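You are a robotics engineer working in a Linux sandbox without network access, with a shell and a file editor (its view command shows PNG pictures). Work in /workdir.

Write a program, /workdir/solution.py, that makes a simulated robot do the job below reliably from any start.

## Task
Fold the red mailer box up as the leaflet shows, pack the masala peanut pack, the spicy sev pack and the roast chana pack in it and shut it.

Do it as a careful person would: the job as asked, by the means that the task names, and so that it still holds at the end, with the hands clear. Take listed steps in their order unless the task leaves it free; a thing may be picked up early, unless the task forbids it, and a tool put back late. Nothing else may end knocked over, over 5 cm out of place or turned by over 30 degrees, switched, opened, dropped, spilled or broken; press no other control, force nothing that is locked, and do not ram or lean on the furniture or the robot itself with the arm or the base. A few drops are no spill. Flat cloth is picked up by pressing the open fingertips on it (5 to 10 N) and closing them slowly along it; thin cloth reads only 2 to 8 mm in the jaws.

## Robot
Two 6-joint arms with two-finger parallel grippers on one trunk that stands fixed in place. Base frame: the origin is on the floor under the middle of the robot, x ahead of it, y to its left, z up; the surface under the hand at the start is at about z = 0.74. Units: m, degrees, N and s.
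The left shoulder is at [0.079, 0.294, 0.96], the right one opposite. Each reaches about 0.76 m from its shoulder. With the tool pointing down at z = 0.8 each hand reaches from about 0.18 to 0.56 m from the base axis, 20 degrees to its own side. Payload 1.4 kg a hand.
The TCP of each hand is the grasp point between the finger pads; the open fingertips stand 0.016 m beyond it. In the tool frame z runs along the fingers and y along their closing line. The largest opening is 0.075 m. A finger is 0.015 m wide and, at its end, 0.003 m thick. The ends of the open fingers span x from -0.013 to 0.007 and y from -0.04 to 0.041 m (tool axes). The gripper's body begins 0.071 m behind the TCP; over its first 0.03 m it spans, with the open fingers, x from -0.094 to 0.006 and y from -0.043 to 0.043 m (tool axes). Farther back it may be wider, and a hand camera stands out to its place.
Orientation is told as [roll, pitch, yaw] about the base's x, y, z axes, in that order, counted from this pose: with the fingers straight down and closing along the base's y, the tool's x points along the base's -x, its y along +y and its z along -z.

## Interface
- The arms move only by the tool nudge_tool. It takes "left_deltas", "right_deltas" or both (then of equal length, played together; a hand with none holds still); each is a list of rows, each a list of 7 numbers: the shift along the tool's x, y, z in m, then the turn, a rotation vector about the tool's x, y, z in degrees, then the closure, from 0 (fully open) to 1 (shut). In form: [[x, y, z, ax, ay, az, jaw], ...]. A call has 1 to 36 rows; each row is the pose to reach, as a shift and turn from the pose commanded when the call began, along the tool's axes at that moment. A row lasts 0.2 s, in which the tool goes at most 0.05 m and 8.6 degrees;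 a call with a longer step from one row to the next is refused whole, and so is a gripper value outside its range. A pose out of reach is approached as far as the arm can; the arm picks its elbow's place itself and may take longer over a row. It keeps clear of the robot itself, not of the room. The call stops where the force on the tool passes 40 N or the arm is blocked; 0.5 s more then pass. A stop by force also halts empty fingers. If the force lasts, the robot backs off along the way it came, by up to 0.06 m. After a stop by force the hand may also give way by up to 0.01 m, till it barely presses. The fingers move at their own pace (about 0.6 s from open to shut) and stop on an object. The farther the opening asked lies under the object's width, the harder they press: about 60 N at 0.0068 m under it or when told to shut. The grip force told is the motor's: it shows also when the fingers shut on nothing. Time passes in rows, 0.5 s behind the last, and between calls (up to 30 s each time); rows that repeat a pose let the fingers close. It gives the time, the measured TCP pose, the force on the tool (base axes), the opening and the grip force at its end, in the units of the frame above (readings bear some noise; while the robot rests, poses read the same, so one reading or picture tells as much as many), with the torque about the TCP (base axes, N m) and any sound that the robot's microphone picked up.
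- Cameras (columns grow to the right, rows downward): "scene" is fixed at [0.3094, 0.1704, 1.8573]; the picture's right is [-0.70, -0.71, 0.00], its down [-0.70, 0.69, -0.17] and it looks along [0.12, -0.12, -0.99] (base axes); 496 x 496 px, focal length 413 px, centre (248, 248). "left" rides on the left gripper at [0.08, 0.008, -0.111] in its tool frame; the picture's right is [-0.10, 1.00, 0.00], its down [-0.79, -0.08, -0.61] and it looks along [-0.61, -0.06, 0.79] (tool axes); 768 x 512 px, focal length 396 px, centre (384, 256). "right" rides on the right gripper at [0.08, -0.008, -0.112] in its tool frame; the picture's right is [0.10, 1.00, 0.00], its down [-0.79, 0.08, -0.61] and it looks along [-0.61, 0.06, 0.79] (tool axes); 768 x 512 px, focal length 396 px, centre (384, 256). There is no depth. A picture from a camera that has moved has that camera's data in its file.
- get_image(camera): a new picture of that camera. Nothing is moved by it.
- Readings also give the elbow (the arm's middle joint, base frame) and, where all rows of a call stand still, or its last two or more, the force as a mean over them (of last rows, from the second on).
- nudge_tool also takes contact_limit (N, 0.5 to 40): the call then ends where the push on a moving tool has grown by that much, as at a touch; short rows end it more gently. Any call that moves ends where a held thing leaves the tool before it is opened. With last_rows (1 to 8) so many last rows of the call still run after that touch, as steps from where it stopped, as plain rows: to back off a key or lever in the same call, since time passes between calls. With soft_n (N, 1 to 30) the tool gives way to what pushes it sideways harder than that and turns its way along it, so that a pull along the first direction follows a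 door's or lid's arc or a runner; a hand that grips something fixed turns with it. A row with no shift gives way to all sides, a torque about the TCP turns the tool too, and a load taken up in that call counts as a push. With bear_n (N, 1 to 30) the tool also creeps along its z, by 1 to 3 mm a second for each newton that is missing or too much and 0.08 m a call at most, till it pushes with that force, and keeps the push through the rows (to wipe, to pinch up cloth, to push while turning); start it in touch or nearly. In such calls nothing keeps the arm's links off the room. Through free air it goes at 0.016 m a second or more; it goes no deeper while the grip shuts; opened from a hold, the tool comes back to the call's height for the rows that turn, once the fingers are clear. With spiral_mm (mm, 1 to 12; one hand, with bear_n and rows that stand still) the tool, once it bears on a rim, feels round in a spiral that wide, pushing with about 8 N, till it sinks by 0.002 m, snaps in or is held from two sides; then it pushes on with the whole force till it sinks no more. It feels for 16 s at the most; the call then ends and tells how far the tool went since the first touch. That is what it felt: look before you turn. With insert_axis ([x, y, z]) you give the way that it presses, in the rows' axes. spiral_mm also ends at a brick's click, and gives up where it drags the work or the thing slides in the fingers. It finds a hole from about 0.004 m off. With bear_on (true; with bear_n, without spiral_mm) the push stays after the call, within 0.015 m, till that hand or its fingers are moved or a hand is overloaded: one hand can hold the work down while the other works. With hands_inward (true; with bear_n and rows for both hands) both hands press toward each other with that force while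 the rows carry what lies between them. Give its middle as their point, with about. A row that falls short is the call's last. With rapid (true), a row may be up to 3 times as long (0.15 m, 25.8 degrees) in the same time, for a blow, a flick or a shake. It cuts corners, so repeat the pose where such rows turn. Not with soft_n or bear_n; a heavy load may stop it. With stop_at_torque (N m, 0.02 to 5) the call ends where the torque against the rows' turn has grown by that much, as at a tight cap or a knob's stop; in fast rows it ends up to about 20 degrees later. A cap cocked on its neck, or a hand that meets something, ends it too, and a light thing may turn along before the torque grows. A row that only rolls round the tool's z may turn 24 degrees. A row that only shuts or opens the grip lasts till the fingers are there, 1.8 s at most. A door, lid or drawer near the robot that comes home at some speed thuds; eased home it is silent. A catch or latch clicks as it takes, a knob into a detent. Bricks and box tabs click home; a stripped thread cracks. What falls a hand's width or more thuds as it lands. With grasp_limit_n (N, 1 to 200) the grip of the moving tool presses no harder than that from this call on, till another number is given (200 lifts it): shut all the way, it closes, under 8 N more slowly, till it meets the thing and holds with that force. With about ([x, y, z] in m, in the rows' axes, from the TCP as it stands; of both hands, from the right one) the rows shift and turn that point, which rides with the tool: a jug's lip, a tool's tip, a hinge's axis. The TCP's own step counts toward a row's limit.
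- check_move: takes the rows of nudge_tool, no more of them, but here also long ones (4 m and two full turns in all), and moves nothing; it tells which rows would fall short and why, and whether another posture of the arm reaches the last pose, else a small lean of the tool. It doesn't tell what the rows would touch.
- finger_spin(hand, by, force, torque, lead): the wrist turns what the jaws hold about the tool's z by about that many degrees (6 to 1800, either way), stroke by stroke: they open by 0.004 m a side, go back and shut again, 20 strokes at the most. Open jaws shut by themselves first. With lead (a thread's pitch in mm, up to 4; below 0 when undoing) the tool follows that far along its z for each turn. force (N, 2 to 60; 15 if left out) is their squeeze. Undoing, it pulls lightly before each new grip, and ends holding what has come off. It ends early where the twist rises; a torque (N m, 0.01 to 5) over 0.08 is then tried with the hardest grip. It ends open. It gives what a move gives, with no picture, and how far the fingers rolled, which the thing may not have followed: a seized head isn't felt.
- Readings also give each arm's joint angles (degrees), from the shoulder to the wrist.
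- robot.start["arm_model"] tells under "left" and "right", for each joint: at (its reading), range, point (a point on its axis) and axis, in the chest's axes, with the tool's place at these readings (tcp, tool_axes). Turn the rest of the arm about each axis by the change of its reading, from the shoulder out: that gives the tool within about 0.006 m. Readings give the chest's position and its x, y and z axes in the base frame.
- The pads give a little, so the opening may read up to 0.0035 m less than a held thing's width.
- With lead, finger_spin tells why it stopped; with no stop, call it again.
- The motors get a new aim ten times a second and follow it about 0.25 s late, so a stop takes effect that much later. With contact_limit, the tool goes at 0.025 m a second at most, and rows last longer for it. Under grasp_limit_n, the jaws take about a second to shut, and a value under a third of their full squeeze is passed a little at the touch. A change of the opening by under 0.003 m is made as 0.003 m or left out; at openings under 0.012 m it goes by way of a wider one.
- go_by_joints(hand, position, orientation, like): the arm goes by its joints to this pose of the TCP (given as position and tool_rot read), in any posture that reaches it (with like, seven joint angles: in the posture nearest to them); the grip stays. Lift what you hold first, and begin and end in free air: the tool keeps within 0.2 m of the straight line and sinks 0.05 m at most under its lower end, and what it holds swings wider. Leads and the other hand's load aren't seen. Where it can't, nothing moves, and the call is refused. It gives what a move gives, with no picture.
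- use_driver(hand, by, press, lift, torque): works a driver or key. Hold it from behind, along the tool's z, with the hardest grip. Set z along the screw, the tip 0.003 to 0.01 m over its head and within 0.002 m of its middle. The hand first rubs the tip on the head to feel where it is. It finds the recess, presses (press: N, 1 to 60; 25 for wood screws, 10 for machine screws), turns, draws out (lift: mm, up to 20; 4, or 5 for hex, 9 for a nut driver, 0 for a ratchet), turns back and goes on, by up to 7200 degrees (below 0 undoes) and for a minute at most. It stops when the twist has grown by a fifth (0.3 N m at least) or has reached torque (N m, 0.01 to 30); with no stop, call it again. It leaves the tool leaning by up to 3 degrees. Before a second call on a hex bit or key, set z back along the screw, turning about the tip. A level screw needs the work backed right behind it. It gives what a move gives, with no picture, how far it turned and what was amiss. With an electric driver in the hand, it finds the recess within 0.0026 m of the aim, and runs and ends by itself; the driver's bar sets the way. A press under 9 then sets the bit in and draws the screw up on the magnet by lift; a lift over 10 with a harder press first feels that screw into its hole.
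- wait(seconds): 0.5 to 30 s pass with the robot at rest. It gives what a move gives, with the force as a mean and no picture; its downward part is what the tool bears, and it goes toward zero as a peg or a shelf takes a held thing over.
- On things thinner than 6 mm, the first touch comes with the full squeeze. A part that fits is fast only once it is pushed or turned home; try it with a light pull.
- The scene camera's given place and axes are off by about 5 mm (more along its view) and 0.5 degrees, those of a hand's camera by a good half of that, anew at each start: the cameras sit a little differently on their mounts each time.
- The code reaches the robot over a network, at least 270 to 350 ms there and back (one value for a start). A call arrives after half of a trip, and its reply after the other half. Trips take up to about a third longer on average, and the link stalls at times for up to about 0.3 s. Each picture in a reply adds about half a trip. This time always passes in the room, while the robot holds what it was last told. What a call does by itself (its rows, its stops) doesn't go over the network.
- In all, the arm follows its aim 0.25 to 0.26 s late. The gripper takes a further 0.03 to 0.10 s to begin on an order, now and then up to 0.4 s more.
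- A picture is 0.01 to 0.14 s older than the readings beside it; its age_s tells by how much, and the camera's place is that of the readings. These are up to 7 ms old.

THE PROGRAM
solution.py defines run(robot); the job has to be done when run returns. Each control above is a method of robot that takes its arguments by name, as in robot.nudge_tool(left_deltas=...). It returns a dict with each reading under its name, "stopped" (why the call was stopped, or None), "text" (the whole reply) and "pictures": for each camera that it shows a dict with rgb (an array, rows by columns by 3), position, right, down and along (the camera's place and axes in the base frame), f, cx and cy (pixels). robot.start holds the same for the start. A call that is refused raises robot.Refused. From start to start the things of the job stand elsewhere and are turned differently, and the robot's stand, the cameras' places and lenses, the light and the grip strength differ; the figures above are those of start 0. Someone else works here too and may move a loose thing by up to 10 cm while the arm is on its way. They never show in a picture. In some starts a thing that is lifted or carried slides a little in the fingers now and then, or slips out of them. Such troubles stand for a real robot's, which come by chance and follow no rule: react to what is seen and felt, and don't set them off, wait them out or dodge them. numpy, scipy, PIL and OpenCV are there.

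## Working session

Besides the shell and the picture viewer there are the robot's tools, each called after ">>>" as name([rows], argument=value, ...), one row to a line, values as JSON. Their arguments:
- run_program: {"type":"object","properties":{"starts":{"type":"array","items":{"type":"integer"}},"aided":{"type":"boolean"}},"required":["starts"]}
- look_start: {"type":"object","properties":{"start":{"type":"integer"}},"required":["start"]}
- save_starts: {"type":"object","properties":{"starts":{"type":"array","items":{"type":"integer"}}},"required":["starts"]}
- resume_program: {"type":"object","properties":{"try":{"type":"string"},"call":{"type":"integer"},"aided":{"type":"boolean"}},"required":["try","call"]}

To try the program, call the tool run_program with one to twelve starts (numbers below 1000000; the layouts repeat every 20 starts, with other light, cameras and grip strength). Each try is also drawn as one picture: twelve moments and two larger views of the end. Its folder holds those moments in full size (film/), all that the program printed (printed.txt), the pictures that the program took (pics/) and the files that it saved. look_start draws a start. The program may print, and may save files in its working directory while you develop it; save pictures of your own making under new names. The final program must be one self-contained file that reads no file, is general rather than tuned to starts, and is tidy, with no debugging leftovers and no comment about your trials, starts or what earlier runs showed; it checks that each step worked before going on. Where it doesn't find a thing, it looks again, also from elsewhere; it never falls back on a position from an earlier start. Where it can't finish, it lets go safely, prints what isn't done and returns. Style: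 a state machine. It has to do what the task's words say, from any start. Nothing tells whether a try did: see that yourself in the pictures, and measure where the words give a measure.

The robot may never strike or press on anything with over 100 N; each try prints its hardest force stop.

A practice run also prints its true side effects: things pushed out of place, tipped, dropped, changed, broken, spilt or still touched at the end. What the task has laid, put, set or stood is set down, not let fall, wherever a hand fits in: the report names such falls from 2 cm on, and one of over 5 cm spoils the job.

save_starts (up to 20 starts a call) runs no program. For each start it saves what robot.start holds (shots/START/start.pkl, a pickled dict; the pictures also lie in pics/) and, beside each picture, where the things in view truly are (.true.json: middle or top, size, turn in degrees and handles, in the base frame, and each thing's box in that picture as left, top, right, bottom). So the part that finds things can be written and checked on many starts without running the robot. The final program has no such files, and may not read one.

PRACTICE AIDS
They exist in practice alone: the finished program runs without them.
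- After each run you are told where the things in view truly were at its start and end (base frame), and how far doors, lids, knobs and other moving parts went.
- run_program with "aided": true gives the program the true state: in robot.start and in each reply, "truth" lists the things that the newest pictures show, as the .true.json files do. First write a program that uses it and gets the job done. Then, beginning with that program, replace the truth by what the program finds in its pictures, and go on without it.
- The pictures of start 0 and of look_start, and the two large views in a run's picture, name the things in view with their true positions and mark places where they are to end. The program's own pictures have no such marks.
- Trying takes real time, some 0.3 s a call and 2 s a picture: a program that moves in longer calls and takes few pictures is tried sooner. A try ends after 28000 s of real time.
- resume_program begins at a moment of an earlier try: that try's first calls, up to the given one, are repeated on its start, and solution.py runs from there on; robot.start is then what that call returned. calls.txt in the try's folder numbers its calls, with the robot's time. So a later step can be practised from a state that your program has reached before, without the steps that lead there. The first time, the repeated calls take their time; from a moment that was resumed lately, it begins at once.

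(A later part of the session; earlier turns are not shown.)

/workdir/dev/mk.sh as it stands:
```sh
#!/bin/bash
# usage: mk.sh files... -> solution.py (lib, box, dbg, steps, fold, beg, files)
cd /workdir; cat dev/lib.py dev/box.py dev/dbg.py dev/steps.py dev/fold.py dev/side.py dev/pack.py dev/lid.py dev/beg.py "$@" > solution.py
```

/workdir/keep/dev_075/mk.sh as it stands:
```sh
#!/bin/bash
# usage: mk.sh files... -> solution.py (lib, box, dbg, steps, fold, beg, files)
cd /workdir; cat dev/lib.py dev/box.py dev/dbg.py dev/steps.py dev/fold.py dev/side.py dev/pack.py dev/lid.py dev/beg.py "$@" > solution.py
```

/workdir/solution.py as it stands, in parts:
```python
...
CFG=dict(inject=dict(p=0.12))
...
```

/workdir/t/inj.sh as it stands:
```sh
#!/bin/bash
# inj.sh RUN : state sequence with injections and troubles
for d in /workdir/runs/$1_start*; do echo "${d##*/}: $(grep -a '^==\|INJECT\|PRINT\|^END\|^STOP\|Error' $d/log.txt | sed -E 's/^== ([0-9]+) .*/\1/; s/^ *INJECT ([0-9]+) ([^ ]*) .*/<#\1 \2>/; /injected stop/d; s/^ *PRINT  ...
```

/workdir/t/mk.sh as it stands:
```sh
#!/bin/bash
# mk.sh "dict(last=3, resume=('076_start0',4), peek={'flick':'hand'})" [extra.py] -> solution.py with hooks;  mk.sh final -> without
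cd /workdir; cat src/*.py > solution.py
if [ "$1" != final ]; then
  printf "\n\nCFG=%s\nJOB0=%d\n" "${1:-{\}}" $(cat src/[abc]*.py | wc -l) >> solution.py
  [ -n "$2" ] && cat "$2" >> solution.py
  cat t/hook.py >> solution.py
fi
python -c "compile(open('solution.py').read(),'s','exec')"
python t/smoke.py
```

```bash
cd /workdir && t/inj.sh 140
```

```text
140_start206: 0 1 <#32 press:157/shove:229> 99 1 2 3 <#141 overfold:330/fold_back:449> 99 3 3 4 <#265 raise_side:527/close_side:602> 99 4 6 <#380 seat_tabs:581/close_side:604> 99 6 8 9 <#467 lean:164/hold_front:467> 99 9 10 11 12 13 14 15 <#627 hold_side:621/shut:956> 99 15 "The box is folded, packed and shut." END 
140_start207: 0 1 2 3 <#124 press:157/fold_back:436> 99 3 4 6 8 8 9 10 <#373 lean:164/hold_front:467> 99 10 11 12 13 14 15 "The box is folded, packed and shut." END 
140_start208: 0 1 2 <#94 press:157/scoop_front:405> 99 2 3 4 <#180 lean:164/hold_front:467> 99 4 6 8 9 10 11 12 13 14 15 "The box is folded, packed and shut." END 
140_start209: 0 1 <#33 shove:230/place_blank:245> 99 1 2 3 <#123 press:157/fold_back:436> 99 3 4 <#222 lean:164/seat_tabs:578> 99 5 6 8 9 10 11 12 13 14 15 "The box is folded, packed and shut." END 
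140_start210: 0 1 <#53 shove:230/place_blank:245> 99 1 2 <#118 overfold:330/fold_front:422> 99 3 4 6 8 <#300 lean:164/fold_right_wing:684> 99 8 8 9 9 10 11 12 13 14 15 "The box is folded, packed and shut." END 
140_start211: 0 1 <#42 press:157/shove:229> 99 1 2 <#107 overfold:330/fold_front:422> 99 3 <#150 overfold:330/fold_back:449> 99 3 4 <#230 raise_side:527/close_side:602> 99 4 6 8 9 10 11 12 13 14 15 <#535 hold_side:621/shut:956> 99 15 "The box is folded, packed and shut." END 
```

```bash
cd /workdir; t/mk.sh "dict(inject=dict(p=0,q=0.08,first=2))"
```

```text
smoke ok
```

>>> run_program(starts=[212,213,214,215,216,217], aided=true)

```text
start 212: the program ran to its end; ended at 1150 s after 593 calls; force stops 1, the hardest at 44 N; side effects: none; picture: runs/141_start212/film.png
truly, at the start (base frame, m): red mailer box middle [0.399, 0.177, 0.741], turned -77.0 degrees; masala peanut pack middle [0.327, -0.138, 0.757], turned -100.0 degrees; red mailer box inside top [0.403, 0.178, 0.743], turned -77.0 degrees; spicy sev pack middle [0.403, -0.147, 0.757], turned -97.0 degrees; roast chana pack middle [0.478, -0.157, 0.757], turned -94.0 degrees; pack tray middle [0.403, -0.147, 0.747], turned -97.0 degrees; red mailer box front wall middle [0.313, 0.156, 0.741], turned to 0.0 degrees (shut 90.0, open 0.0); red mailer box right front ear middle [0.34, 0.045, 0.741], turned to -0.0 degrees (shut 90.0, open 0.0); red mailer box right inner wall middle [0.445, -0.015, 0.741], turned to 0.0 degrees (shut 90.0, open 0.0); red mailer box left front ear middle [0.287, 0.269, 0.741], turned to -0.0 degrees (shut 90.0, open 0.0); red mailer box right wall top middle [0.436, 0.02, 0.741], turned to 0.0 degrees (shut 90.0, open 0.0); red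 mailer box right outer wall middle [0.428, 0.054, 0.741], turned to -0.0 degrees (shut 90.0, open 0.0); red mailer box left outer wall middle [0.37, 0.3, 0.741], turned to -0.0 degrees (shut 90.0, open 0.0); red mailer box back wall middle [0.486, 0.198, 0.741], turned to -0.0 degrees (shut 90.0, open 0.0); red mailer box right back ear middle [0.511, 0.085, 0.741], turned to 0.0 degrees (shut 90.0, open 0.0); red mailer box left wall top middle [0.361, 0.335, 0.741], turned to 0.0 degrees (shut 90.0, open 0.0)
truly, at the end (base frame, m): red mailer box middle [0.4, 0.068, 0.741], turned -62.0 degrees; pack tray middle [0.403, -0.147, 0.747], turned -97.0 degrees; red mailer box right wall top middle [0.442, -0.012, 0.807], turned to 81.1 degrees (shut 90.0, open 0.0); red mailer box right outer wall middle [0.444, -0.014, 0.774], turned to 89.6 degrees (shut 90.0, open 0.0); red mailer box right lid wing middle [0.44, -0.004, 0.78], turned to 90.0 degrees (shut 90.0, open 0.0); red mailer box right inner wall middle [0.441, -0.008, 0.776], turned to 98.2 degrees (shut 90.0, open 0.0); red mailer box front wall middle [0.35, 0.042, 0.774], turned to 89.3 degrees (shut 90.0, open 0.0); red mailer box tuck flap middle [0.353, 0.043, 0.773], turned to 88.4 degrees (shut 90.0, open 0.0); red mailer box lid middle [0.401, 0.068, 0.804], turned to 91.2 degrees (shut 90.0, open 0.0); red mailer box left wall top middle [0.359, 0.148, 0.807], turned to 78.0 degrees (shut 90.0, open 0.0); red mailer box left outer wall middle [0.357, 0.151, 0.774], turned to 89.7 degrees (shut 90.0, open 0.0); red mailer box left inner wall middle [0.36, 0.145, 0.776], turned to 101.3 degrees (shut 90.0, open 0.0); red mailer box left lid wing middle [0.364, 0.14, 0.78], turned to 93.3 degrees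 (shut 90.0, open 0.0); red mailer box back wall middle [0.45, 0.094, 0.774], turned to 91.1 degrees (shut 90.0, open 0.0)
truly, parts that move: red mailer box front wall turns from 90 (shut) to 0 (open) degrees: 0 at the start, 0 to 160.8 on the way, 89.3 at the end; red mailer box right front ear turns from 90 (shut) to 0 (open) degrees: -0 at the start, -76.4 to 169.1 on the way, 89.5 at the end; red mailer box right inner wall turns from 90 (shut) to 0 (open) degrees: 0 at the start, 0 to 106.6 on the way, 98.2 at the end; red mailer box left front ear turns from 90 (shut) to 0 (open) degrees: -0 at the start, -76.4 to 164.6 on the way, 89.5 at the end; red mailer box right wall top turns from 90 (shut) to 0 (open) degrees: 0 at the start, 0 to 98.4 on the way, 81.1 at the end; red mailer box right outer wall turns from 90 (shut) to 0 (open) degrees: -0 at the start, -0 to 90.4 on the way, 89.6 at the end; red mailer box left outer wall turns from 90 (shut) to 0 (open) degrees: -0 at the start, -0 to 90.4 on the way, 89.7 at the end; red mailer box back wall turns from 90 (shut) to 0 (open) degrees: -0 at the start, -0 to 161.4 on the way, 91.1 at the end
Trouble while trying to fold the back wall: injected stop
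Trouble while trying to close the left side: injected stop
Trouble while trying to close the left side: stopped in row 14 (left hand): the force on the tool passed its limit at 44 N (the readings are from after the stop); the commanded pose is now the measured one
Trouble while trying to close the right side: injected stop
The box is folded, packed and shut.

start 213: the program ran to its end; ended at 1242 s after 646 calls; force stops 1, the hardest at 44 N; side effects: none; picture: runs/141_start213/film.png
truly, at the start (base frame, m): red mailer box middle [0.375, 0.12, 0.741], turned -86.0 degrees; masala peanut pack middle [0.376, -0.196, 0.757], turned -81.0 degrees; red mailer box inside top [0.379, 0.12, 0.743], turned -86.0 degrees; spicy sev pack middle [0.45, -0.18, 0.757], turned -78.0 degrees; roast chana pack middle [0.525, -0.164, 0.757], turned -75.0 degrees; red mailer box front wall middle [0.286, 0.113, 0.741], turned to 0.0 degrees (shut 90.0, open 0.0); red mailer box right front ear middle [0.296, -0.002, 0.741], turned to -0.0 degrees (shut 90.0, open 0.0); pack tray middle [0.45, -0.18, 0.747], turned -78.0 degrees; red mailer box right outer wall middle [0.384, -0.006, 0.741], turned to -0.0 degrees (shut 90.0, open 0.0); red mailer box right inner wall middle [0.39, -0.077, 0.741], turned to 0.0 degrees (shut 90.0, open 0.0); red mailer box right wall top middle [0.387, -0.042, 0.741], turned to 0.0 degrees (shut 90.0, open 0.0); red mailer box back wall middle [0.463, 0.127, 0.741], turned to -0.0 degrees (shut 90.0, open 0.0); red mailer box left front ear middle [0.278, 0.228, 0.741], turned to -0.0 degrees (shut 90.0, open 0.0); red mailer box right back ear middle [0.471, 0.012, 0.741], turned to 0.0 degrees (shut 90.0, open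 0.0); red mailer box left outer wall middle [0.365, 0.245, 0.741], turned to -0.0 degrees (shut 90.0, open 0.0); red mailer box left wall top middle [0.362, 0.281, 0.741], turned to 0.0 degrees (shut 90.0, open 0.0)
truly, at the end (base frame, m): red mailer box middle [0.402, 0.077, 0.741], turned -70.0 degrees; pack tray middle [0.45, -0.18, 0.747], turned -78.0 degrees; red mailer box right wall top middle [0.434, -0.007, 0.807], turned to 82.6 degrees (shut 90.0, open 0.0); red mailer box right outer wall middle [0.435, -0.011, 0.774], turned to 89.6 degrees (shut 90.0, open 0.0); red mailer box right inner wall middle [0.432, -0.004, 0.775], turned to 96.7 degrees (shut 90.0, open 0.0); red mailer box left wall top middle [0.371, 0.162, 0.807], turned to 76.3 degrees (shut 90.0, open 0.0); red mailer box left outer wall middle [0.37, 0.165, 0.774], turned to 89.7 degrees (shut 90.0, open 0.0); red mailer box left inner wall middle [0.373, 0.158, 0.776], turned to 102.9 degrees (shut 90.0, open 0.0); red mailer box front wall middle [0.349, 0.058, 0.774], turned to 89.2 degrees (shut 90.0, open 0.0); red mailer box tuck flap middle [0.352, 0.059, 0.773], turned to 88.4 degrees (shut 90.0, open 0.0); red mailer box left lid wing middle [0.376, 0.153, 0.78], turned to 95.0 degrees (shut 90.0, open 0.0); red mailer box lid middle [0.403, 0.077, 0.804], turned to 91.2 degrees (shut 90.0, open 0.0); red mailer box back wall middle [0.455, 0.097, 0.774], turned to 91.1 degrees (shut 90.0, open 0.0)
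truly, parts that move: red mailer box front wall turns from 90 (shut) to 0 (open) degrees: 0 at the start, 0 to 161.2 on the way, 89.2 at the end; red mailer box right front ear turns from 90 (shut) to 0 (open) degrees: -0 at the start, -77.8 to 168.7 on the way, 89.5 at the end; red mailer box right outer wall turns from 90 (shut) to 0 (open) degrees: -0 at the start, -0 to 90.4 on the way, 89.6 at the end; red mailer box right inner wall turns from 90 (shut) to 0 (open) degrees: 0 at the start, 0 to 109 on the way, 96.7 at the end; red mailer box right wall top turns from 90 (shut) to 0 (open) degrees: 0 at the start, 0 to 98.7 on the way, 82.6 at the end; red mailer box back wall turns from 90 (shut) to 0 (open) degrees: -0 at the start, -0 to 159.7 on the way, 91.1 at the end; red mailer box left front ear turns from 90 (shut) to 0 (open) degrees: -0 at the start, -77.8 to 166.9 on the way, 89.5 at the end; red mailer box right back ear turns from 90 (shut) to 0 (open) degrees: 0 at the start, -73.8 to 164.5 on the way, 89.5 at the end
Trouble while trying to fold the front wall: injected stop
Trouble while trying to close the left side: injected stop
Trouble while trying to close the left side: stopped in row 11 (left hand): the force on the tool passed its limit at 44 N (the readings are from after the stop); the commanded pose is now the measured one
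Trouble while trying to pack the spicy sev pack: the spicy sev pack is not between the fingers
Trouble while trying to pack the roast chana pack: injected stop
Trouble while trying to shut the lid: injected stop
The box is folded, packed and shut.

start 214: the program ran to its end; ended at 399 s after 201 calls; force stops 0; side effects: none; picture: runs/141_start214/film.png
truly, at the start (base frame, m): red mailer box middle [0.382, 0.169, 0.741], turned -104.0 degrees; masala peanut pack middle [0.342, -0.178, 0.757], turned -101.0 degrees; red mailer box inside top [0.386, 0.168, 0.743], turned -104.0 degrees; spicy sev pack middle [0.417, -0.188, 0.757], turned -98.0 degrees; roast chana pack middle [0.493, -0.198, 0.757], turned -95.0 degrees; pack tray middle [0.417, -0.188, 0.747], turned -98.0 degrees; red mailer box front wall middle [0.296, 0.191, 0.741], turned to 0.0 degrees (shut 90.0, open 0.0); red mailer box back wall middle [0.469, 0.148, 0.741], turned to -0.0 degrees (shut 90.0, open 0.0); red mailer box left outer wall middle [0.413, 0.292, 0.741], turned to -0.0 degrees (shut 90.0, open 0.0); red mailer box left front ear middle [0.325, 0.302, 0.741], turned to -0.0 degrees (shut 90.0, open 0.0); red mailer box right outer wall middle [0.352, 0.047, 0.741], turned to -0.0 degrees (shut 90.0, open 0.0); red mailer box right front ear middle [0.269, 0.079, 0.741], turned to -0.0 degrees (shut 90.0, open 0.0); red mailer box right inner wall middle [0.335, -0.022, 0.741], turned to 0.0 degrees (shut 90.0, open 0.0); red mailer box left back ear middle [0.495, 0.26, 0.741], turned to 0.0 degrees (shut 90.0, open 0.0); red mailer box left wall top middle [0.421, 0.326, 0.741], turned to 0.0 degrees (shut 90.0, open 0.0); red mailer box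 right back ear middle [0.439, 0.037, 0.741], turned to 0.0 degrees (shut 90.0, open 0.0)
truly, at the end (base frame, m): red mailer box middle [0.439, 0.185, 0.771], turned -23.0 degrees; masala peanut pack middle [0.342, -0.178, 0.757], turned -101.0 degrees; red mailer box inside top [0.44, 0.188, 0.771], turned -23.0 degrees; spicy sev pack middle [0.417, -0.188, 0.757], turned -98.0 degrees; roast chana pack middle [0.493, -0.198, 0.757], turned -95.0 degrees; red mailer box left lid wing middle [0.406, 0.381, 0.746], turned to 0.0 degrees (shut 90.0, open 0.0); pack tray middle [0.417, -0.188, 0.747], turned -98.0 degrees; red mailer box tuck flap middle [0.536, 0.417, 0.753], turned to 0.9 degrees (shut 90.0, open 0.0); red mailer box lid middle [0.504, 0.34, 0.746], turned to 5.0 degrees (shut 90.0, open 0.0); red mailer box left back ear middle [0.363, 0.302, 0.742], turned to 0.1 degrees (shut 90.0, open 0.0); red mailer box back wall middle [0.47, 0.259, 0.742], turned to 30.8 degrees (shut 90.0, open 0.0); red mailer box left outer wall middle [0.323, 0.233, 0.771], turned to 0.0 degrees (shut 90.0, open 0.0); red mailer box left wall top middle [0.29, 0.247, 0.771], turned to -0.0 degrees (shut 90.0, open 0.0); red mailer box left front ear middle [0.318, 0.188, 0.833], turned to -25.8 degrees (shut 90.0, open 0.0); red mailer box left inner wall middle [0.257, 0.261, 0.771], turned to -0.0 degrees (shut 90.0, open 0.0); red mailer box front wall middle [0.426, 0.154, 0.829], turned to 86.2 degrees (shut 90.0, open 0.0)
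truly, parts that move: red mailer box front wall turns from 90 (shut) to 0 (open) degrees: 0 at the start, 0 to 160.9 on the way, 86.2 at the end; red mailer box back wall turns from 90 (shut) to 0 (open) degrees: -0 at the start, -0 to 74.5 on the way, 30.8 at the end; red mailer box left outer wall turns from 90 (shut) to 0 (open) degrees: -0 at the start, -0 to 1 on the way, 0 at the end; red mailer box left front ear turns from 90 (shut) to 0 (open) degrees: -0 at the start, -76.9 to 0.1 on the way, -25.8 at the end; red mailer box right outer wall turns from 90 (shut) to 0 (open) degrees: -0 at the start, -0 to 0.9 on the way, -0 at the end; red mailer box right front ear turns from 90 (shut) to 0 (open) degrees: -0 at the start, -76.9 to 0.1 on the way, -25.8 at the end; red mailer box right inner wall turns from 90 (shut) to 0 (open) degrees: 0 at the start, 0 to 0 on the way, 0 at the end; red mailer box left back ear turns from 90 (shut) to 0 (open) degrees: 0 at the start, 0 to 0.1 on the way, 0.1 at the end
Trouble while trying to fold the back wall: injected stop
Trouble while trying to fold the back wall: the left hand has missed the card
Trouble while trying to fold the back wall: the left hand has missed the card
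Trouble while trying to fold the back wall: the left hand has missed the card
Not done: fold the back wall, close the left side, lock the left side, close the right side, lock the right side, fold the right wing, fold the left wing, fold the tuck flap, crease the tuck flap, pack the masala peanut pack, pack the spicy sev pack, pack the roast chana pack, shut the lid

start 215: the program ran to its end; ended at 1025 s after 553 calls; force stops 0; side effects: none; picture: runs/141_start215/film.png
truly, at the start (base frame, m): red mailer box middle [0.425, 0.2, 0.741], turned -118.0 degrees; masala peanut pack middle [0.336, -0.166, 0.757], turned -87.0 degrees; red mailer box inside top [0.429, 0.199, 0.743], turned -118.0 degrees; spicy sev pack middle [0.411, -0.158, 0.757], turned -84.0 degrees; roast chana pack middle [0.487, -0.15, 0.757], turned -81.0 degrees; pack tray middle [0.411, -0.158, 0.747], turned -84.0 degrees; red mailer box right inner wall middle [0.334, 0.026, 0.741], turned to 0.0 degrees (shut 90.0, open 0.0); red mailer box right wall top middle [0.35, 0.057, 0.741], turned to 0.0 degrees (shut 90.0, open 0.0); red mailer box right front ear middle [0.294, 0.139, 0.741], turned to -0.0 degrees (shut 90.0, open 0.0); red mailer box right outer wall middle [0.367, 0.089, 0.741], turned to -0.0 degrees (shut 90.0, open 0.0); red mailer box front wall middle [0.346, 0.242, 0.741], turned to 0.0 degrees (shut 90.0, open 0.0); red mailer box right back ear middle [0.449, 0.058, 0.741], turned to 0.0 degrees (shut 90.0, open 0.0); red mailer box right lid wing middle [0.532, 0.025, 0.741], turned to 0.0 degrees (shut 90.0, open 0.0); red mailer box back wall middle [0.504, 0.159, 0.741], turned to -0.0 degrees (shut 90.0, open 0.0); red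 mailer box left front ear middle [0.401, 0.343, 0.741], turned to -0.0 degrees (shut 90.0, open 0.0); red mailer box left outer wall middle [0.483, 0.312, 0.741], turned to -0.0 degrees (shut 90.0, open 0.0)
truly, at the end (base frame, m): red mailer box middle [0.416, 0.064, 0.741], turned -64.0 degrees; pack tray middle [0.411, -0.158, 0.747], turned -84.0 degrees; red mailer box right wall top middle [0.456, -0.017, 0.807], turned to 81.1 degrees (shut 90.0, open 0.0); red mailer box right outer wall middle [0.457, -0.02, 0.774], turned to 89.6 degrees (shut 90.0, open 0.0); red mailer box right inner wall middle [0.454, -0.014, 0.776], turned to 98.2 degrees (shut 90.0, open 0.0); red mailer box front wall middle [0.365, 0.039, 0.774], turned to 89.2 degrees (shut 90.0, open 0.0); red mailer box tuck flap middle [0.368, 0.04, 0.773], turned to 88.4 degrees (shut 90.0, open 0.0); red mailer box left wall top middle [0.377, 0.145, 0.807], turned to 80.9 degrees (shut 90.0, open 0.0); red mailer box lid middle [0.417, 0.064, 0.804], turned to 91.2 degrees (shut 90.0, open 0.0); red mailer box left outer wall middle [0.375, 0.148, 0.774], turned to 89.6 degrees (shut 90.0, open 0.0); red mailer box left inner wall middle [0.378, 0.141, 0.776], turned to 98.4 degrees (shut 90.0, open 0.0); red mailer box left lid wing middle [0.382, 0.137, 0.78], turned to 91.9 degrees (shut 90.0, open 0.0); red mailer box back wall middle [0.466, 0.088, 0.774], turned to 91.1 degrees (shut 90.0, open 0.0)
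truly, parts that move: red mailer box right inner wall turns from 90 (shut) to 0 (open) degrees: 0 at the start, 0 to 111.9 on the way, 98.2 at the end; red mailer box right wall top turns from 90 (shut) to 0 (open) degrees: 0 at the start, 0 to 98.7 on the way, 81.1 at the end; red mailer box right front ear turns from 90 (shut) to 0 (open) degrees: -0 at the start, -76.6 to 171.1 on the way, 89.5 at the end; red mailer box right outer wall turns from 90 (shut) to 0 (open) degrees: -0 at the start, -0 to 90.4 on the way, 89.6 at the end; red mailer box front wall turns from 90 (shut) to 0 (open) degrees: 0 at the start, -0.2 to 160.9 on the way, 89.2 at the end; red mailer box right back ear turns from 90 (shut) to 0 (open) degrees: 0 at the start, -73.7 to 170.9 on the way, 89.5 at the end; red mailer box right lid wing turns from 90 (shut) to 0 (open) degrees: 0 at the start, -0.4 to 166.6 on the way, 90.9 at the end; red mailer box back wall turns from 90 (shut) to 0 (open) degrees: -0 at the start, -0 to 160 on the way, 91.1 at the end
Trouble while trying to close the left side: injected stop
Trouble while trying to close the right side: injected stop
The box is folded, packed and shut.

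start 216: the program ran to its end; ended at 1182 s after 635 calls; force stops 0; side effects: none; picture: runs/141_start216/film.png
truly, at the start (base frame, m): red mailer box middle [0.371, 0.199, 0.741], turned -117.0 degrees; masala peanut pack middle [0.368, -0.134, 0.757], turned -118.0 degrees; red mailer box inside top [0.375, 0.197, 0.743], turned -117.0 degrees; spicy sev pack middle [0.437, -0.166, 0.757], turned -115.0 degrees; roast chana pack middle [0.506, -0.198, 0.757], turned -112.0 degrees; red mailer box right front ear middle [0.241, 0.137, 0.741], turned to -0.0 degrees (shut 90.0, open 0.0); red mailer box front wall middle [0.292, 0.239, 0.741], turned to 0.0 degrees (shut 90.0, open 0.0); red mailer box right outer wall middle [0.313, 0.087, 0.741], turned to -0.0 degrees (shut 90.0, open 0.0); red mailer box right wall top middle [0.297, 0.055, 0.741], turned to 0.0 degrees (shut 90.0, open 0.0); red mailer box right back ear middle [0.396, 0.056, 0.741], turned to 0.0 degrees (shut 90.0, open 0.0); red mailer box right inner wall middle [0.281, 0.023, 0.741], turned to 0.0 degrees (shut 90.0, open 0.0); red mailer box back wall middle [0.45, 0.158, 0.741], turned to -0.0 degrees (shut 90.0, open 0.0); red mailer box left front ear middle [0.346, 0.341, 0.741], turned to -0.0 degrees (shut 90.0, open 0.0); red mailer box left outer wall middle [0.429, 0.311, 0.741], turned to -0.0 degrees (shut 90.0, open 0.0); red mailer box left back ear middle [0.502, 0.261, 0.741], turned to 0.0 degrees (shut 90.0, open 0.0); red mailer box right lid wing middle [0.48, 0.023, 0.741], turned to 0.0 degrees (shut 90.0, open 0.0)
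truly, at the end (base frame, m): red mailer box middle [0.432, 0.066, 0.741], turned -67.0 degrees; pack tray middle [0.437, -0.166, 0.747], turned -115.0 degrees; red mailer box right wall top middle [0.468, -0.017, 0.807], turned to 81.9 degrees (shut 90.0, open 0.0); red mailer box right outer wall middle [0.469, -0.02, 0.774], turned to 89.6 degrees (shut 90.0, open 0.0); red mailer box right inner wall middle [0.466, -0.013, 0.775], turned to 97.4 degrees (shut 90.0, open 0.0); red mailer box left wall top middle [0.397, 0.149, 0.807], turned to 81.8 degrees (shut 90.0, open 0.0); red mailer box front wall middle [0.38, 0.044, 0.774], turned to 89.2 degrees (shut 90.0, open 0.0); red mailer box left outer wall middle [0.395, 0.152, 0.774], turned to 89.6 degrees (shut 90.0, open 0.0); red mailer box tuck flap middle [0.382, 0.045, 0.773], turned to 88.4 degrees (shut 90.0, open 0.0); red mailer box left inner wall middle [0.398, 0.146, 0.776], turned to 97.5 degrees (shut 90.0, open 0.0); red mailer box left lid wing middle [0.401, 0.142, 0.78], turned to 89.1 degrees (shut 90.0, open 0.0); red mailer box lid middle [0.432, 0.066, 0.804], turned to 91.2 degrees (shut 90.0, open 0.0); red mailer box back wall middle [0.483, 0.088, 0.774], turned to 91.2 degrees (shut 90.0, open 0.0)
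truly, parts that move: red mailer box right front ear turns from 90 (shut) to 0 (open) degrees: -0 at the start, -76.4 to 168.7 on the way, 89.5 at the end; red mailer box front wall turns from 90 (shut) to 0 (open) degrees: 0 at the start, -0.1 to 160.8 on the way, 89.2 at the end; red mailer box right outer wall turns from 90 (shut) to 0 (open) degrees: -0 at the start, -0 to 90.4 on the way, 89.6 at the end; red mailer box right wall top turns from 90 (shut) to 0 (open) degrees: 0 at the start, 0 to 98.7 on the way, 81.9 at the end; red mailer box right back ear turns from 90 (shut) to 0 (open) degrees: 0 at the start, -75.4 to 161.6 on the way, 89.5 at the end; red mailer box right inner wall turns from 90 (shut) to 0 (open) degrees: 0 at the start, 0 to 107.5 on the way, 97.4 at the end; red mailer box back wall turns from 90 (shut) to 0 (open) degrees: -0 at the start, -0 to 160.4 on the way, 91.2 at the end; red mailer box left front ear turns from 90 (shut) to 0 (open) degrees: -0 at the start, -76.4 to 158.8 on the way, 89.5 at the end
Trouble while trying to close the left side: injected stop
Trouble while trying to close the right side: injected stop
Trouble while trying to pack the roast chana pack: injected stop
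Trouble while trying to shut the lid: injected stop
The box is folded, packed and shut.

start 217: the program ran to its end; ended at 1153 s after 618 calls; force stops 0; side effects: none; picture: runs/141_start217/film.png
truly, at the start (base frame, m): red mailer box middle [0.422, 0.131, 0.741], turned -118.0 degrees; masala peanut pack middle [0.376, -0.184, 0.757], turned -99.0 degrees; red mailer box inside top [0.425, 0.129, 0.743], turned -118.0 degrees; spicy sev pack middle [0.451, -0.193, 0.757], turned -96.0 degrees; roast chana pack middle [0.527, -0.202, 0.757], turned -93.0 degrees; pack tray middle [0.451, -0.193, 0.747], turned -96.0 degrees; red mailer box right inner wall middle [0.33, -0.044, 0.741], turned to 0.0 degrees (shut 90.0, open 0.0); red mailer box front wall middle [0.343, 0.172, 0.741], turned to 0.0 degrees (shut 90.0, open 0.0); red mailer box right front ear middle [0.291, 0.07, 0.741], turned to -0.0 degrees (shut 90.0, open 0.0); red mailer box right wall top middle [0.347, -0.013, 0.741], turned to 0.0 degrees (shut 90.0, open 0.0); red mailer box right back ear middle [0.446, -0.012, 0.741], turned to 0.0 degrees (shut 90.0, open 0.0); red mailer box right outer wall middle [0.363, 0.019, 0.741], turned to -0.0 degrees (shut 90.0, open 0.0); red mailer box right lid wing middle [0.529, -0.045, 0.741], turned to 0.0 degrees (shut 90.0, open 0.0); red mailer box left front ear middle [0.398, 0.273, 0.741], turned to -0.0 degrees (shut 90.0, open 0.0); red mailer box back wall middle [0.501, 0.089, 0.741], turned to -0.0 degrees (shut 90.0, open 0.0); red mailer box left outer wall middle [0.48, 0.242, 0.741], turned to -0.0 degrees (shut 90.0, open 0.0)
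truly, at the end (base frame, m): red mailer box middle [0.413, 0.058, 0.741], turned -63.0 degrees; pack tray middle [0.451, -0.194, 0.747], turned -96.0 degrees; red mailer box right wall top middle [0.454, -0.022, 0.807], turned to 81.2 degrees (shut 90.0, open 0.0); red mailer box right outer wall middle [0.456, -0.025, 0.774], turned to 89.6 degrees (shut 90.0, open 0.0); red mailer box right inner wall middle [0.453, -0.019, 0.776], turned to 98.1 degrees (shut 90.0, open 0.0); red mailer box right lid wing middle [0.451, -0.013, 0.78], turned to 92.3 degrees (shut 90.0, open 0.0); red mailer box front wall middle [0.363, 0.032, 0.774], turned to 89.2 degrees (shut 90.0, open 0.0); red mailer box tuck flap middle [0.365, 0.034, 0.773], turned to 88.4 degrees (shut 90.0, open 0.0); red mailer box lid middle [0.414, 0.058, 0.804], turned to 91.2 degrees (shut 90.0, open 0.0); red mailer box left wall top middle [0.372, 0.139, 0.807], turned to 82.4 degrees (shut 90.0, open 0.0); red mailer box left outer wall middle [0.371, 0.142, 0.774], turned to 89.6 degrees (shut 90.0, open 0.0); red mailer box left inner wall middle [0.374, 0.135, 0.775], turned to 97.0 degrees (shut 90.0, open 0.0); red mailer box left lid wing middle [0.377, 0.132, 0.78], turned to 89.1 degrees (shut 90.0, open 0.0); red mailer box back wall middle [0.463, 0.084, 0.774], turned to 91.1 degrees (shut 90.0, open 0.0)
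truly, parts that move: red mailer box right inner wall turns from 90 (shut) to 0 (open) degrees: 0 at the start, 0 to 106.7 on the way, 98.1 at the end; red mailer box front wall turns from 90 (shut) to 0 (open) degrees: 0 at the start, 0 to 161.1 on the way, 89.2 at the end; red mailer box right front ear turns from 90 (shut) to 0 (open) degrees: -0 at the start, -77.3 to 170.3 on the way, 89.5 at the end; red mailer box right wall top turns from 90 (shut) to 0 (open) degrees: 0 at the start, 0 to 98.2 on the way, 81.2 at the end; red mailer box right back ear turns from 90 (shut) to 0 (open) degrees: 0 at the start, -70.4 to 166.1 on the way, 89.5 at the end; red mailer box right outer wall turns from 90 (shut) to 0 (open) degrees: -0 at the start, -0 to 90.4 on the way, 89.6 at the end; red mailer box right lid wing turns from 90 (shut) to 0 (open) degrees: 0 at the start, -0.2 to 166.7 on the way, 92.3 at the end; red mailer box left front ear turns from 90 (shut) to 0 (open) degrees: -0 at the start, -77.3 to 172 on the way, 89.5 at the end
Trouble while trying to fold the front wall: injected stop
Trouble while trying to close the left side: injected stop
Trouble while trying to close the right side: injected stop
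Trouble while trying to crease the tuck flap: injected stop
Trouble while trying to pack the spicy sev pack: the fingers do not get down beside the spicy sev pack
Trouble while trying to pack the spicy sev pack: injected stop
The box is folded, packed and shut.
```

```bash
cd /workdir && t/inj.sh 141
```

```text
141_start212: 0 1 2 3 <#125 drive:316/overfold:328> 99 3 4 <#226 roll_side:557/close_side:603> 99 4 "stopped in row 14 (left hand): the force on the tool passed " 99 4 6 <#314 fold_ear:494/close_side:596> 99 6 8 9 10 11 12 13 14 15 "The box is folded, packed and shut." END 
141_start213: 0 1 2 <#95 drive:316/scoop_front:407> 99 2 3 4 <#206 roll_side:557/close_side:603> 99 4 "stopped in row 11 (left hand): the force on the tool passed " 99 4 6 8 9 10 11 12 13 "the spicy sev pack is not between the fingers" 99 13 14 <#512 close_up:847/pack:869> 99 14 15 <#562 follow:895/lead_tuck_in:929> 99 99 11 15 "The box is folded, packed and shut." END 
141_start214: 0 1 2 3 <#122 raise_lid:371/fold_back:446> 99 3 "the left hand has missed the card" 99 3 "the left hand has missed the card" 99 3 3 "the left hand has missed the card" 99 "Not done: fold the back wall, close the left side, lock the " END 
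141_start215: 0 1 2 3 4 <#179 fold_ear:494/close_side:597> 99 4 6 <#273 fold_ear:494/close_side:597> 99 6 8 9 10 11 12 13 14 15 "The box is folded, packed and shut." END 
141_start216: 0 1 2 3 3 4 <#220 straighten_walls:509/close_side:599> 99 4 6 <#318 lean:164/seat_tabs:578> 99 7 8 8 9 10 11 12 13 14 <#540 close_up:845/pack:870> 99 14 15 <#583 hold_side:621/shut:956> 99 15 "The box is folded, packed and shut." END 
141_start217: 0 1 2 <#105 drive:316/scoop_front:407> 99 2 3 4 <#193 fold_ear:494/close_side:596> 99 4 6 <#290 lean:164/seat_tabs:578> 99 7 8 9 10 11 <#400 press_tuck:726> 99 11 12 13 "the fingers do not get down beside the spicy sev pack" 99 13 <#498 reach_floor:796/stow:819> 99 13 14 15 "The box is folded, packed and shut." END 
```

```bash
cd /workdir && t/mk.sh final && cp solution.py keep/final_140.py && grep -c "INJECT\|CFG" solution.py; sed -n '/== 3 fold/,$p' runs/141_start214/log.txt | cut -c1-170 | sed -n '9,75p'
```

```text
smoke ok
0
m #118 fold_back:439 r at[-32   8  -4] e[-14   7  -8] w0
L #120 fold_back:440 sl 0.90 [400 113  85] d[-8.1  6.3  1.2] front68 Lfe-15~10 Rfe-17(-14)
m #121 fold_back:445 l at[229  19  14] e[ 1 -1 -2] w75
  INJECT 122 raise_lid:371/fold_back:446 row 13/16 push 1
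m #122 raise_lid:371/fold_back:446 l at[ 61  19 183] e[64 -1  8] w75
  PRINT Trouble while trying to fold the back wall: injected stop
== 99 back off #122 t231 real272
j #124 back_off:184 l (75.0,) w74.7
j #126 back_off:184 r (15,) w14.7
m #127 back_off:190 l at[103  40 204] e[ 3  1 -4] w75
m #128 back_off:190 r at[-40  17 196] e[ 0  1 -4] w15
s #129 park:131/inspect:134 l at[322  39 205] e[-2  2  0] w75
s #129 park:131/inspect:134 r at[-332   40  204] e[ 1 -3 -1] w75
L #132 inspect:138/back_off:192 slr 0.20 0.24 0.26 0.27 0.29 0.16 0.76 0.83 [399  49  87] d[-7.9 -2.9  1.4] tilt34.0 front79 back31 lid6 tuck3 Lfe-25 Lbe4~7 Rfe-27 Rbe23~
== 3 fold the back wall #132 t243 real302
s #133 hover:145/carry_by_front:259 l at[-87   9 152] e[-15 -16  -6] w60
L #135 confirm:141/hover:146 sl 0.78 0.78 [399  49  87] d[-8.1 -3.5  1.5] tilt34.0 Lbe5(0)~6 Rbe22~8
m #136 carry_by_front:260/bring_box:292 l at[-64  26  35] e[ 0  1 -3] w60
j #137 pinch:167/carry_by_front:261 l (0, 25) w0.0
  PRINT Trouble while trying to fold the back wall: the left hand has missed the card
== 99 back off #137 t270 real318
j #139 back_off:184 l (15,) w15.0
j #141 back_off:184 r (75.0,) w75.0
m #142 back_off:190 l at[-63  41 193] e[-11 -12  -7] w15
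s #143 park:131/inspect:134 l at[391  26 204] e[ 0  0 -1] w75
s #143 park:131/inspect:134 r at[-266   56  205] e[ 1 -1  0] w75
L #146 inspect:138/back_off:192 slr 0.91 0.91 [403  77  84] d[-9.4 -3.2  1.3] tilt33.0 front81 back32 lid5 tuck2 Lfe-26 Lbe0 Rfe-28(-26) Rbe25~8
== 3 fold the back wall #146 t281 real329
s #147 hover:145/carry_by_front:259 l at[-70  25 158] e[2 0 0] w60
L #149 confirm:141/hover:146 sl 0.84 [403  77  84] d[-9.4 -2.6  1.3] tilt33.0 Rbe25~7
m #150 carry_by_front:260/bring_box:292 l at[-67  24  41] e[-3 -1  3] w60
j #151 pinch:167/carry_by_front:261 l (0, 25) w0.3
  PRINT Trouble while trying to fold the back wall: the left hand has missed the card
== 99 back off #151 t298 real340
j #153 back_off:184 l (15,) w15.2
j #155 back_off:184 r (75.0,) w75.0
m #156 back_off:190 l at[-72  33 199] e[-4 -7 -1] w15
s #157 park:131/inspect:134 l at[361  49 204] e[ 2  1 -1] w75
s #157 park:131/inspect:134 r at[-298   43  204] e[ 0 -1 -1] w75
L #160 inspect:138/back_off:192 slr 0.94 [405  96  82] d[-10.1  -3.3   0.7] tilt32.0 front81 back32 lid4 tuck3 Lfe-26 Lbe-1 Rfe-28(-26) Rbe27(0)~8
== 3 fold the back wall #160 t308 real351
s #161 fold_back:432 l at[292  20 144] e[0 0 1] w75
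s #162 hover:145/fold_back:433 r at[-18   0  98] e[0 0 3] w0
L #164 confirm:141/hover:146 sr 0.85 [406 104  81] d[-10.3  -4.6   1.2] tilt32.0 Rbe26(0)~7
s #165 press:151/fold_back:436 r at[-20   1  49] e[-2  1  1] w0
m #166 press:154/fold_back:436 r at[-19   1   3] e[-1  1  4] w0
m #167 press:157/fold_back:436 r at[-20   3   1] e[-1  1 -2] w0
m #168 press:157/fold_back:436 r at[-22   6  -3] e[-2  4 -4] w0
m #169 fold_back:439 r at[-27   6  -6] e[-7  3 -7] w0
L #171 fold_back:440 sl 0.87 [414 148  73] d[-14.5  -7.7   0.9] tilt31.0 front83(86) Lfe-14(-26)~10 Rfe-25 Rbe26(0)~7
m #172 fold_back:445 l at[216  22  67] e[ 1  2 -1] w75
m #173 raise_lid:371/fold_back:446 l at[ -6  22 176] e[-3  2  0] w75
m #174 fold_back:447 l at[251   9 160] e[ 10 -11  -3] w75
m #175 fold_back:448 l at[102  20  33] e[ 0  0 -4] w0
m #176 drive:316/overfold:328 l at[12 39 39] e[-17  19  -7] w0
m #177 overfold:330/fold_back:449 l at[-12  67   9] e[-20  47 -26] w0
m #178 overfold:330/fold_back:449 l at[-10  70   4] e[-12  50 -21] w0
m #179 overfold:333/fold_back:449 l at[129  21  82] e[-1  1 -1] w0
m #180 fold_back:451 r at[-70  -5  -4] e[-6  1 -5] w0
m #181 fold_back:452 r at[-66  -5   1] e[-2  1  0] w0
m #182 lift:161/fold_back:453 r at[-67  -5  94] e[-2  0 -7] w0
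s #183 fold_back:454 l at[260  19 130] e[ 0 -1  0] w0
s #184 park:131/inspect:134 l at[270 108 204] e[-1  0 -1] w75
s #184 park:131/inspect:134 r at[-371  -29  205] e[ 1 -2  0] w74
L #187 inspect:138 slr 0.24 0.29 0.36 0.33 0.37 0.40 0.38 0.93 [417 163  71] d[-13.   -5.4   0.6] tilt31.0 front86 back31 lid4 Lfe-25 Lbe-1 Rfe-25 Rbe35~7
== 3 fold the back wall #187 t362 real409
s #188 hover:145/carry_by_front:259 l at[-73  25 158] e[-1  0  0] w60
```

```bash
cd /workdir && for s in 212 213; do echo $s; awk '/INJECT.*roll_side/{f=1} f{print; if(/PRINT.*44 N/) exit}' runs/141_start$s/log.txt | grep -v "back_off\|park" | cut -c1-210; done
```

```text
212
  INJECT 226 roll_side:557/close_side:603 row 1/15 push 2
m #226 roll_side:557/close_side:603 l at[ 0 67 48] e[-8  1 37] w64
  PRINT Trouble while trying to close the left side: injected stop
== 99 back off #226 t447 real561
== 4 close the left side #236 t460 real584
s #237 hover:145/hold_front:464 r at[-75 -57 123] e[-2 -2  2] w52
L #239 confirm:141/hover:146 sr 0.91 [403 174  15] d[14.4 -1.3 -0.4] Lfe87(85)~15 Lbe90(85)~12 Lt33~10 Li35(8)~10 Rfe-17(-24)~9 Rbe-39~5
m #240 hold_front:465/close_side:591 r at[-61 -53  35] e[0 2 2] w52
j #241 pinch:167/hold_front:466 r (0, 30) w2.2
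m #242 lean:164/hold_front:467 r at[-63 -57  31] e[-2 -4 -3] w2
s #243 straighten_walls:508/close_side:599 l at[ 90 148  45] e[ 0 -2  0] w0
m #244 straighten_walls:509/close_side:599 l at[73 85 42] e[13  9  6] w0
m #245 straighten_walls:510/close_side:599 l at[ 41 187  68] e[ 1 -3 -2] w0
m #246 straighten_walls:511/close_side:599 r at[-61 -58  30] e[-3 -4 -3] w2
s #247 raise_side_again:543/close_side:602 l at[  7 218  65] e[-1  2 -3] w75
m #248 raise_side_again:544/close_side:602 l at[ 9 93 59] e[ 1 -3  1] w75
m #249 raise_side_again:546/close_side:602 l at[ 5 62 51] e[-3 18 -1] w63
  ! 250 roll_side:557/close_side:603 {'stopped': 'stopped in row 14 (left hand): the force on the tool passed its limit at 44 N (the readings are from after the stop); the commanded pose is now the measured one
m #250 roll_side:557/close_side:603 l at[ 8 85 48] e[ 0 19 37] w63
  PRINT Trouble while trying to close the left side: stopped in row 14 (left hand): the force on the tool passed its limit at 44 N (the readings are from after the stop); the commanded pose is now the measured 
213
  INJECT 206 roll_side:557/close_side:603 row 6/14 push 2
m #206 roll_side:557/close_side:603 l at[ 7 61 34] e[-1 -5 23] w44
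  PRINT Trouble while trying to close the left side: injected stop
== 99 back off #206 t405 real520
== 4 close the left side #216 t419 real543
s #217 hover:145/hold_front:464 r at[-75 -56 121] e[-1 -1  1] w52
L #219 confirm:141/hover:146 sr 0.96 [397 182  14] d[7.9 3.4 0. ] Lfe87~30 Lbe88~12 Lt41~7 Li37(20)~7 Rfe-2(-24) Rbe-42(-40)~6
m #220 hold_front:465/close_side:591 r at[-60 -54  36] e[1 1 3] w52
j #221 pinch:167/hold_front:466 r (0, 30) w2.2
m #222 lean:164/hold_front:467 r at[-62 -59  31] e[-2 -4 -3] w2
s #223 straighten_walls:508/close_side:599 l at[ 89 152  46] e[-1  2  1] w0
m #224 straighten_walls:509/close_side:599 l at[71 83 41] e[11  7  5] w0
m #225 straighten_walls:510/close_side:599 l at[ 41 190  69] e[ 1  0 -1] w0
m #226 straighten_walls:511/close_side:599 r at[-60 -59  32] e[-3 -4 -3] w2
s #227 raise_side_again:543/close_side:602 l at[  9 215  69] e[ 1  0 -1] w75
m #228 raise_side_again:544/close_side:602 l at[ 9 91 61] e[ 1 -4  2] w75
m #229 raise_side_again:546/close_side:602 l at[ 6 55 55] e[-2 11  3] w63
  ! 230 roll_side:557/close_side:603 {'stopped': 'stopped in row 11 (left hand): the force on the tool passed its limit at 44 N (the readings are from after the stop); the commanded pose is now the measured one
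m #230 roll_side:557/close_side:603 l at[ 9 69 55] e[ 1  3 44] w63
  PRINT Trouble while trying to close the left side: stopped in row 11 (left hand): the force on the tool passed its limit at 44 N (the readings are from after the stop); the commanded pose is now the measured 
```

```bash
cd /workdir && cmp solution.py keep/final_140.py && echo same && wc -l solution.py && python -c "import ast;ast.parse(open('solution.py').read())"
```

```text
same
1932 solution.py
```

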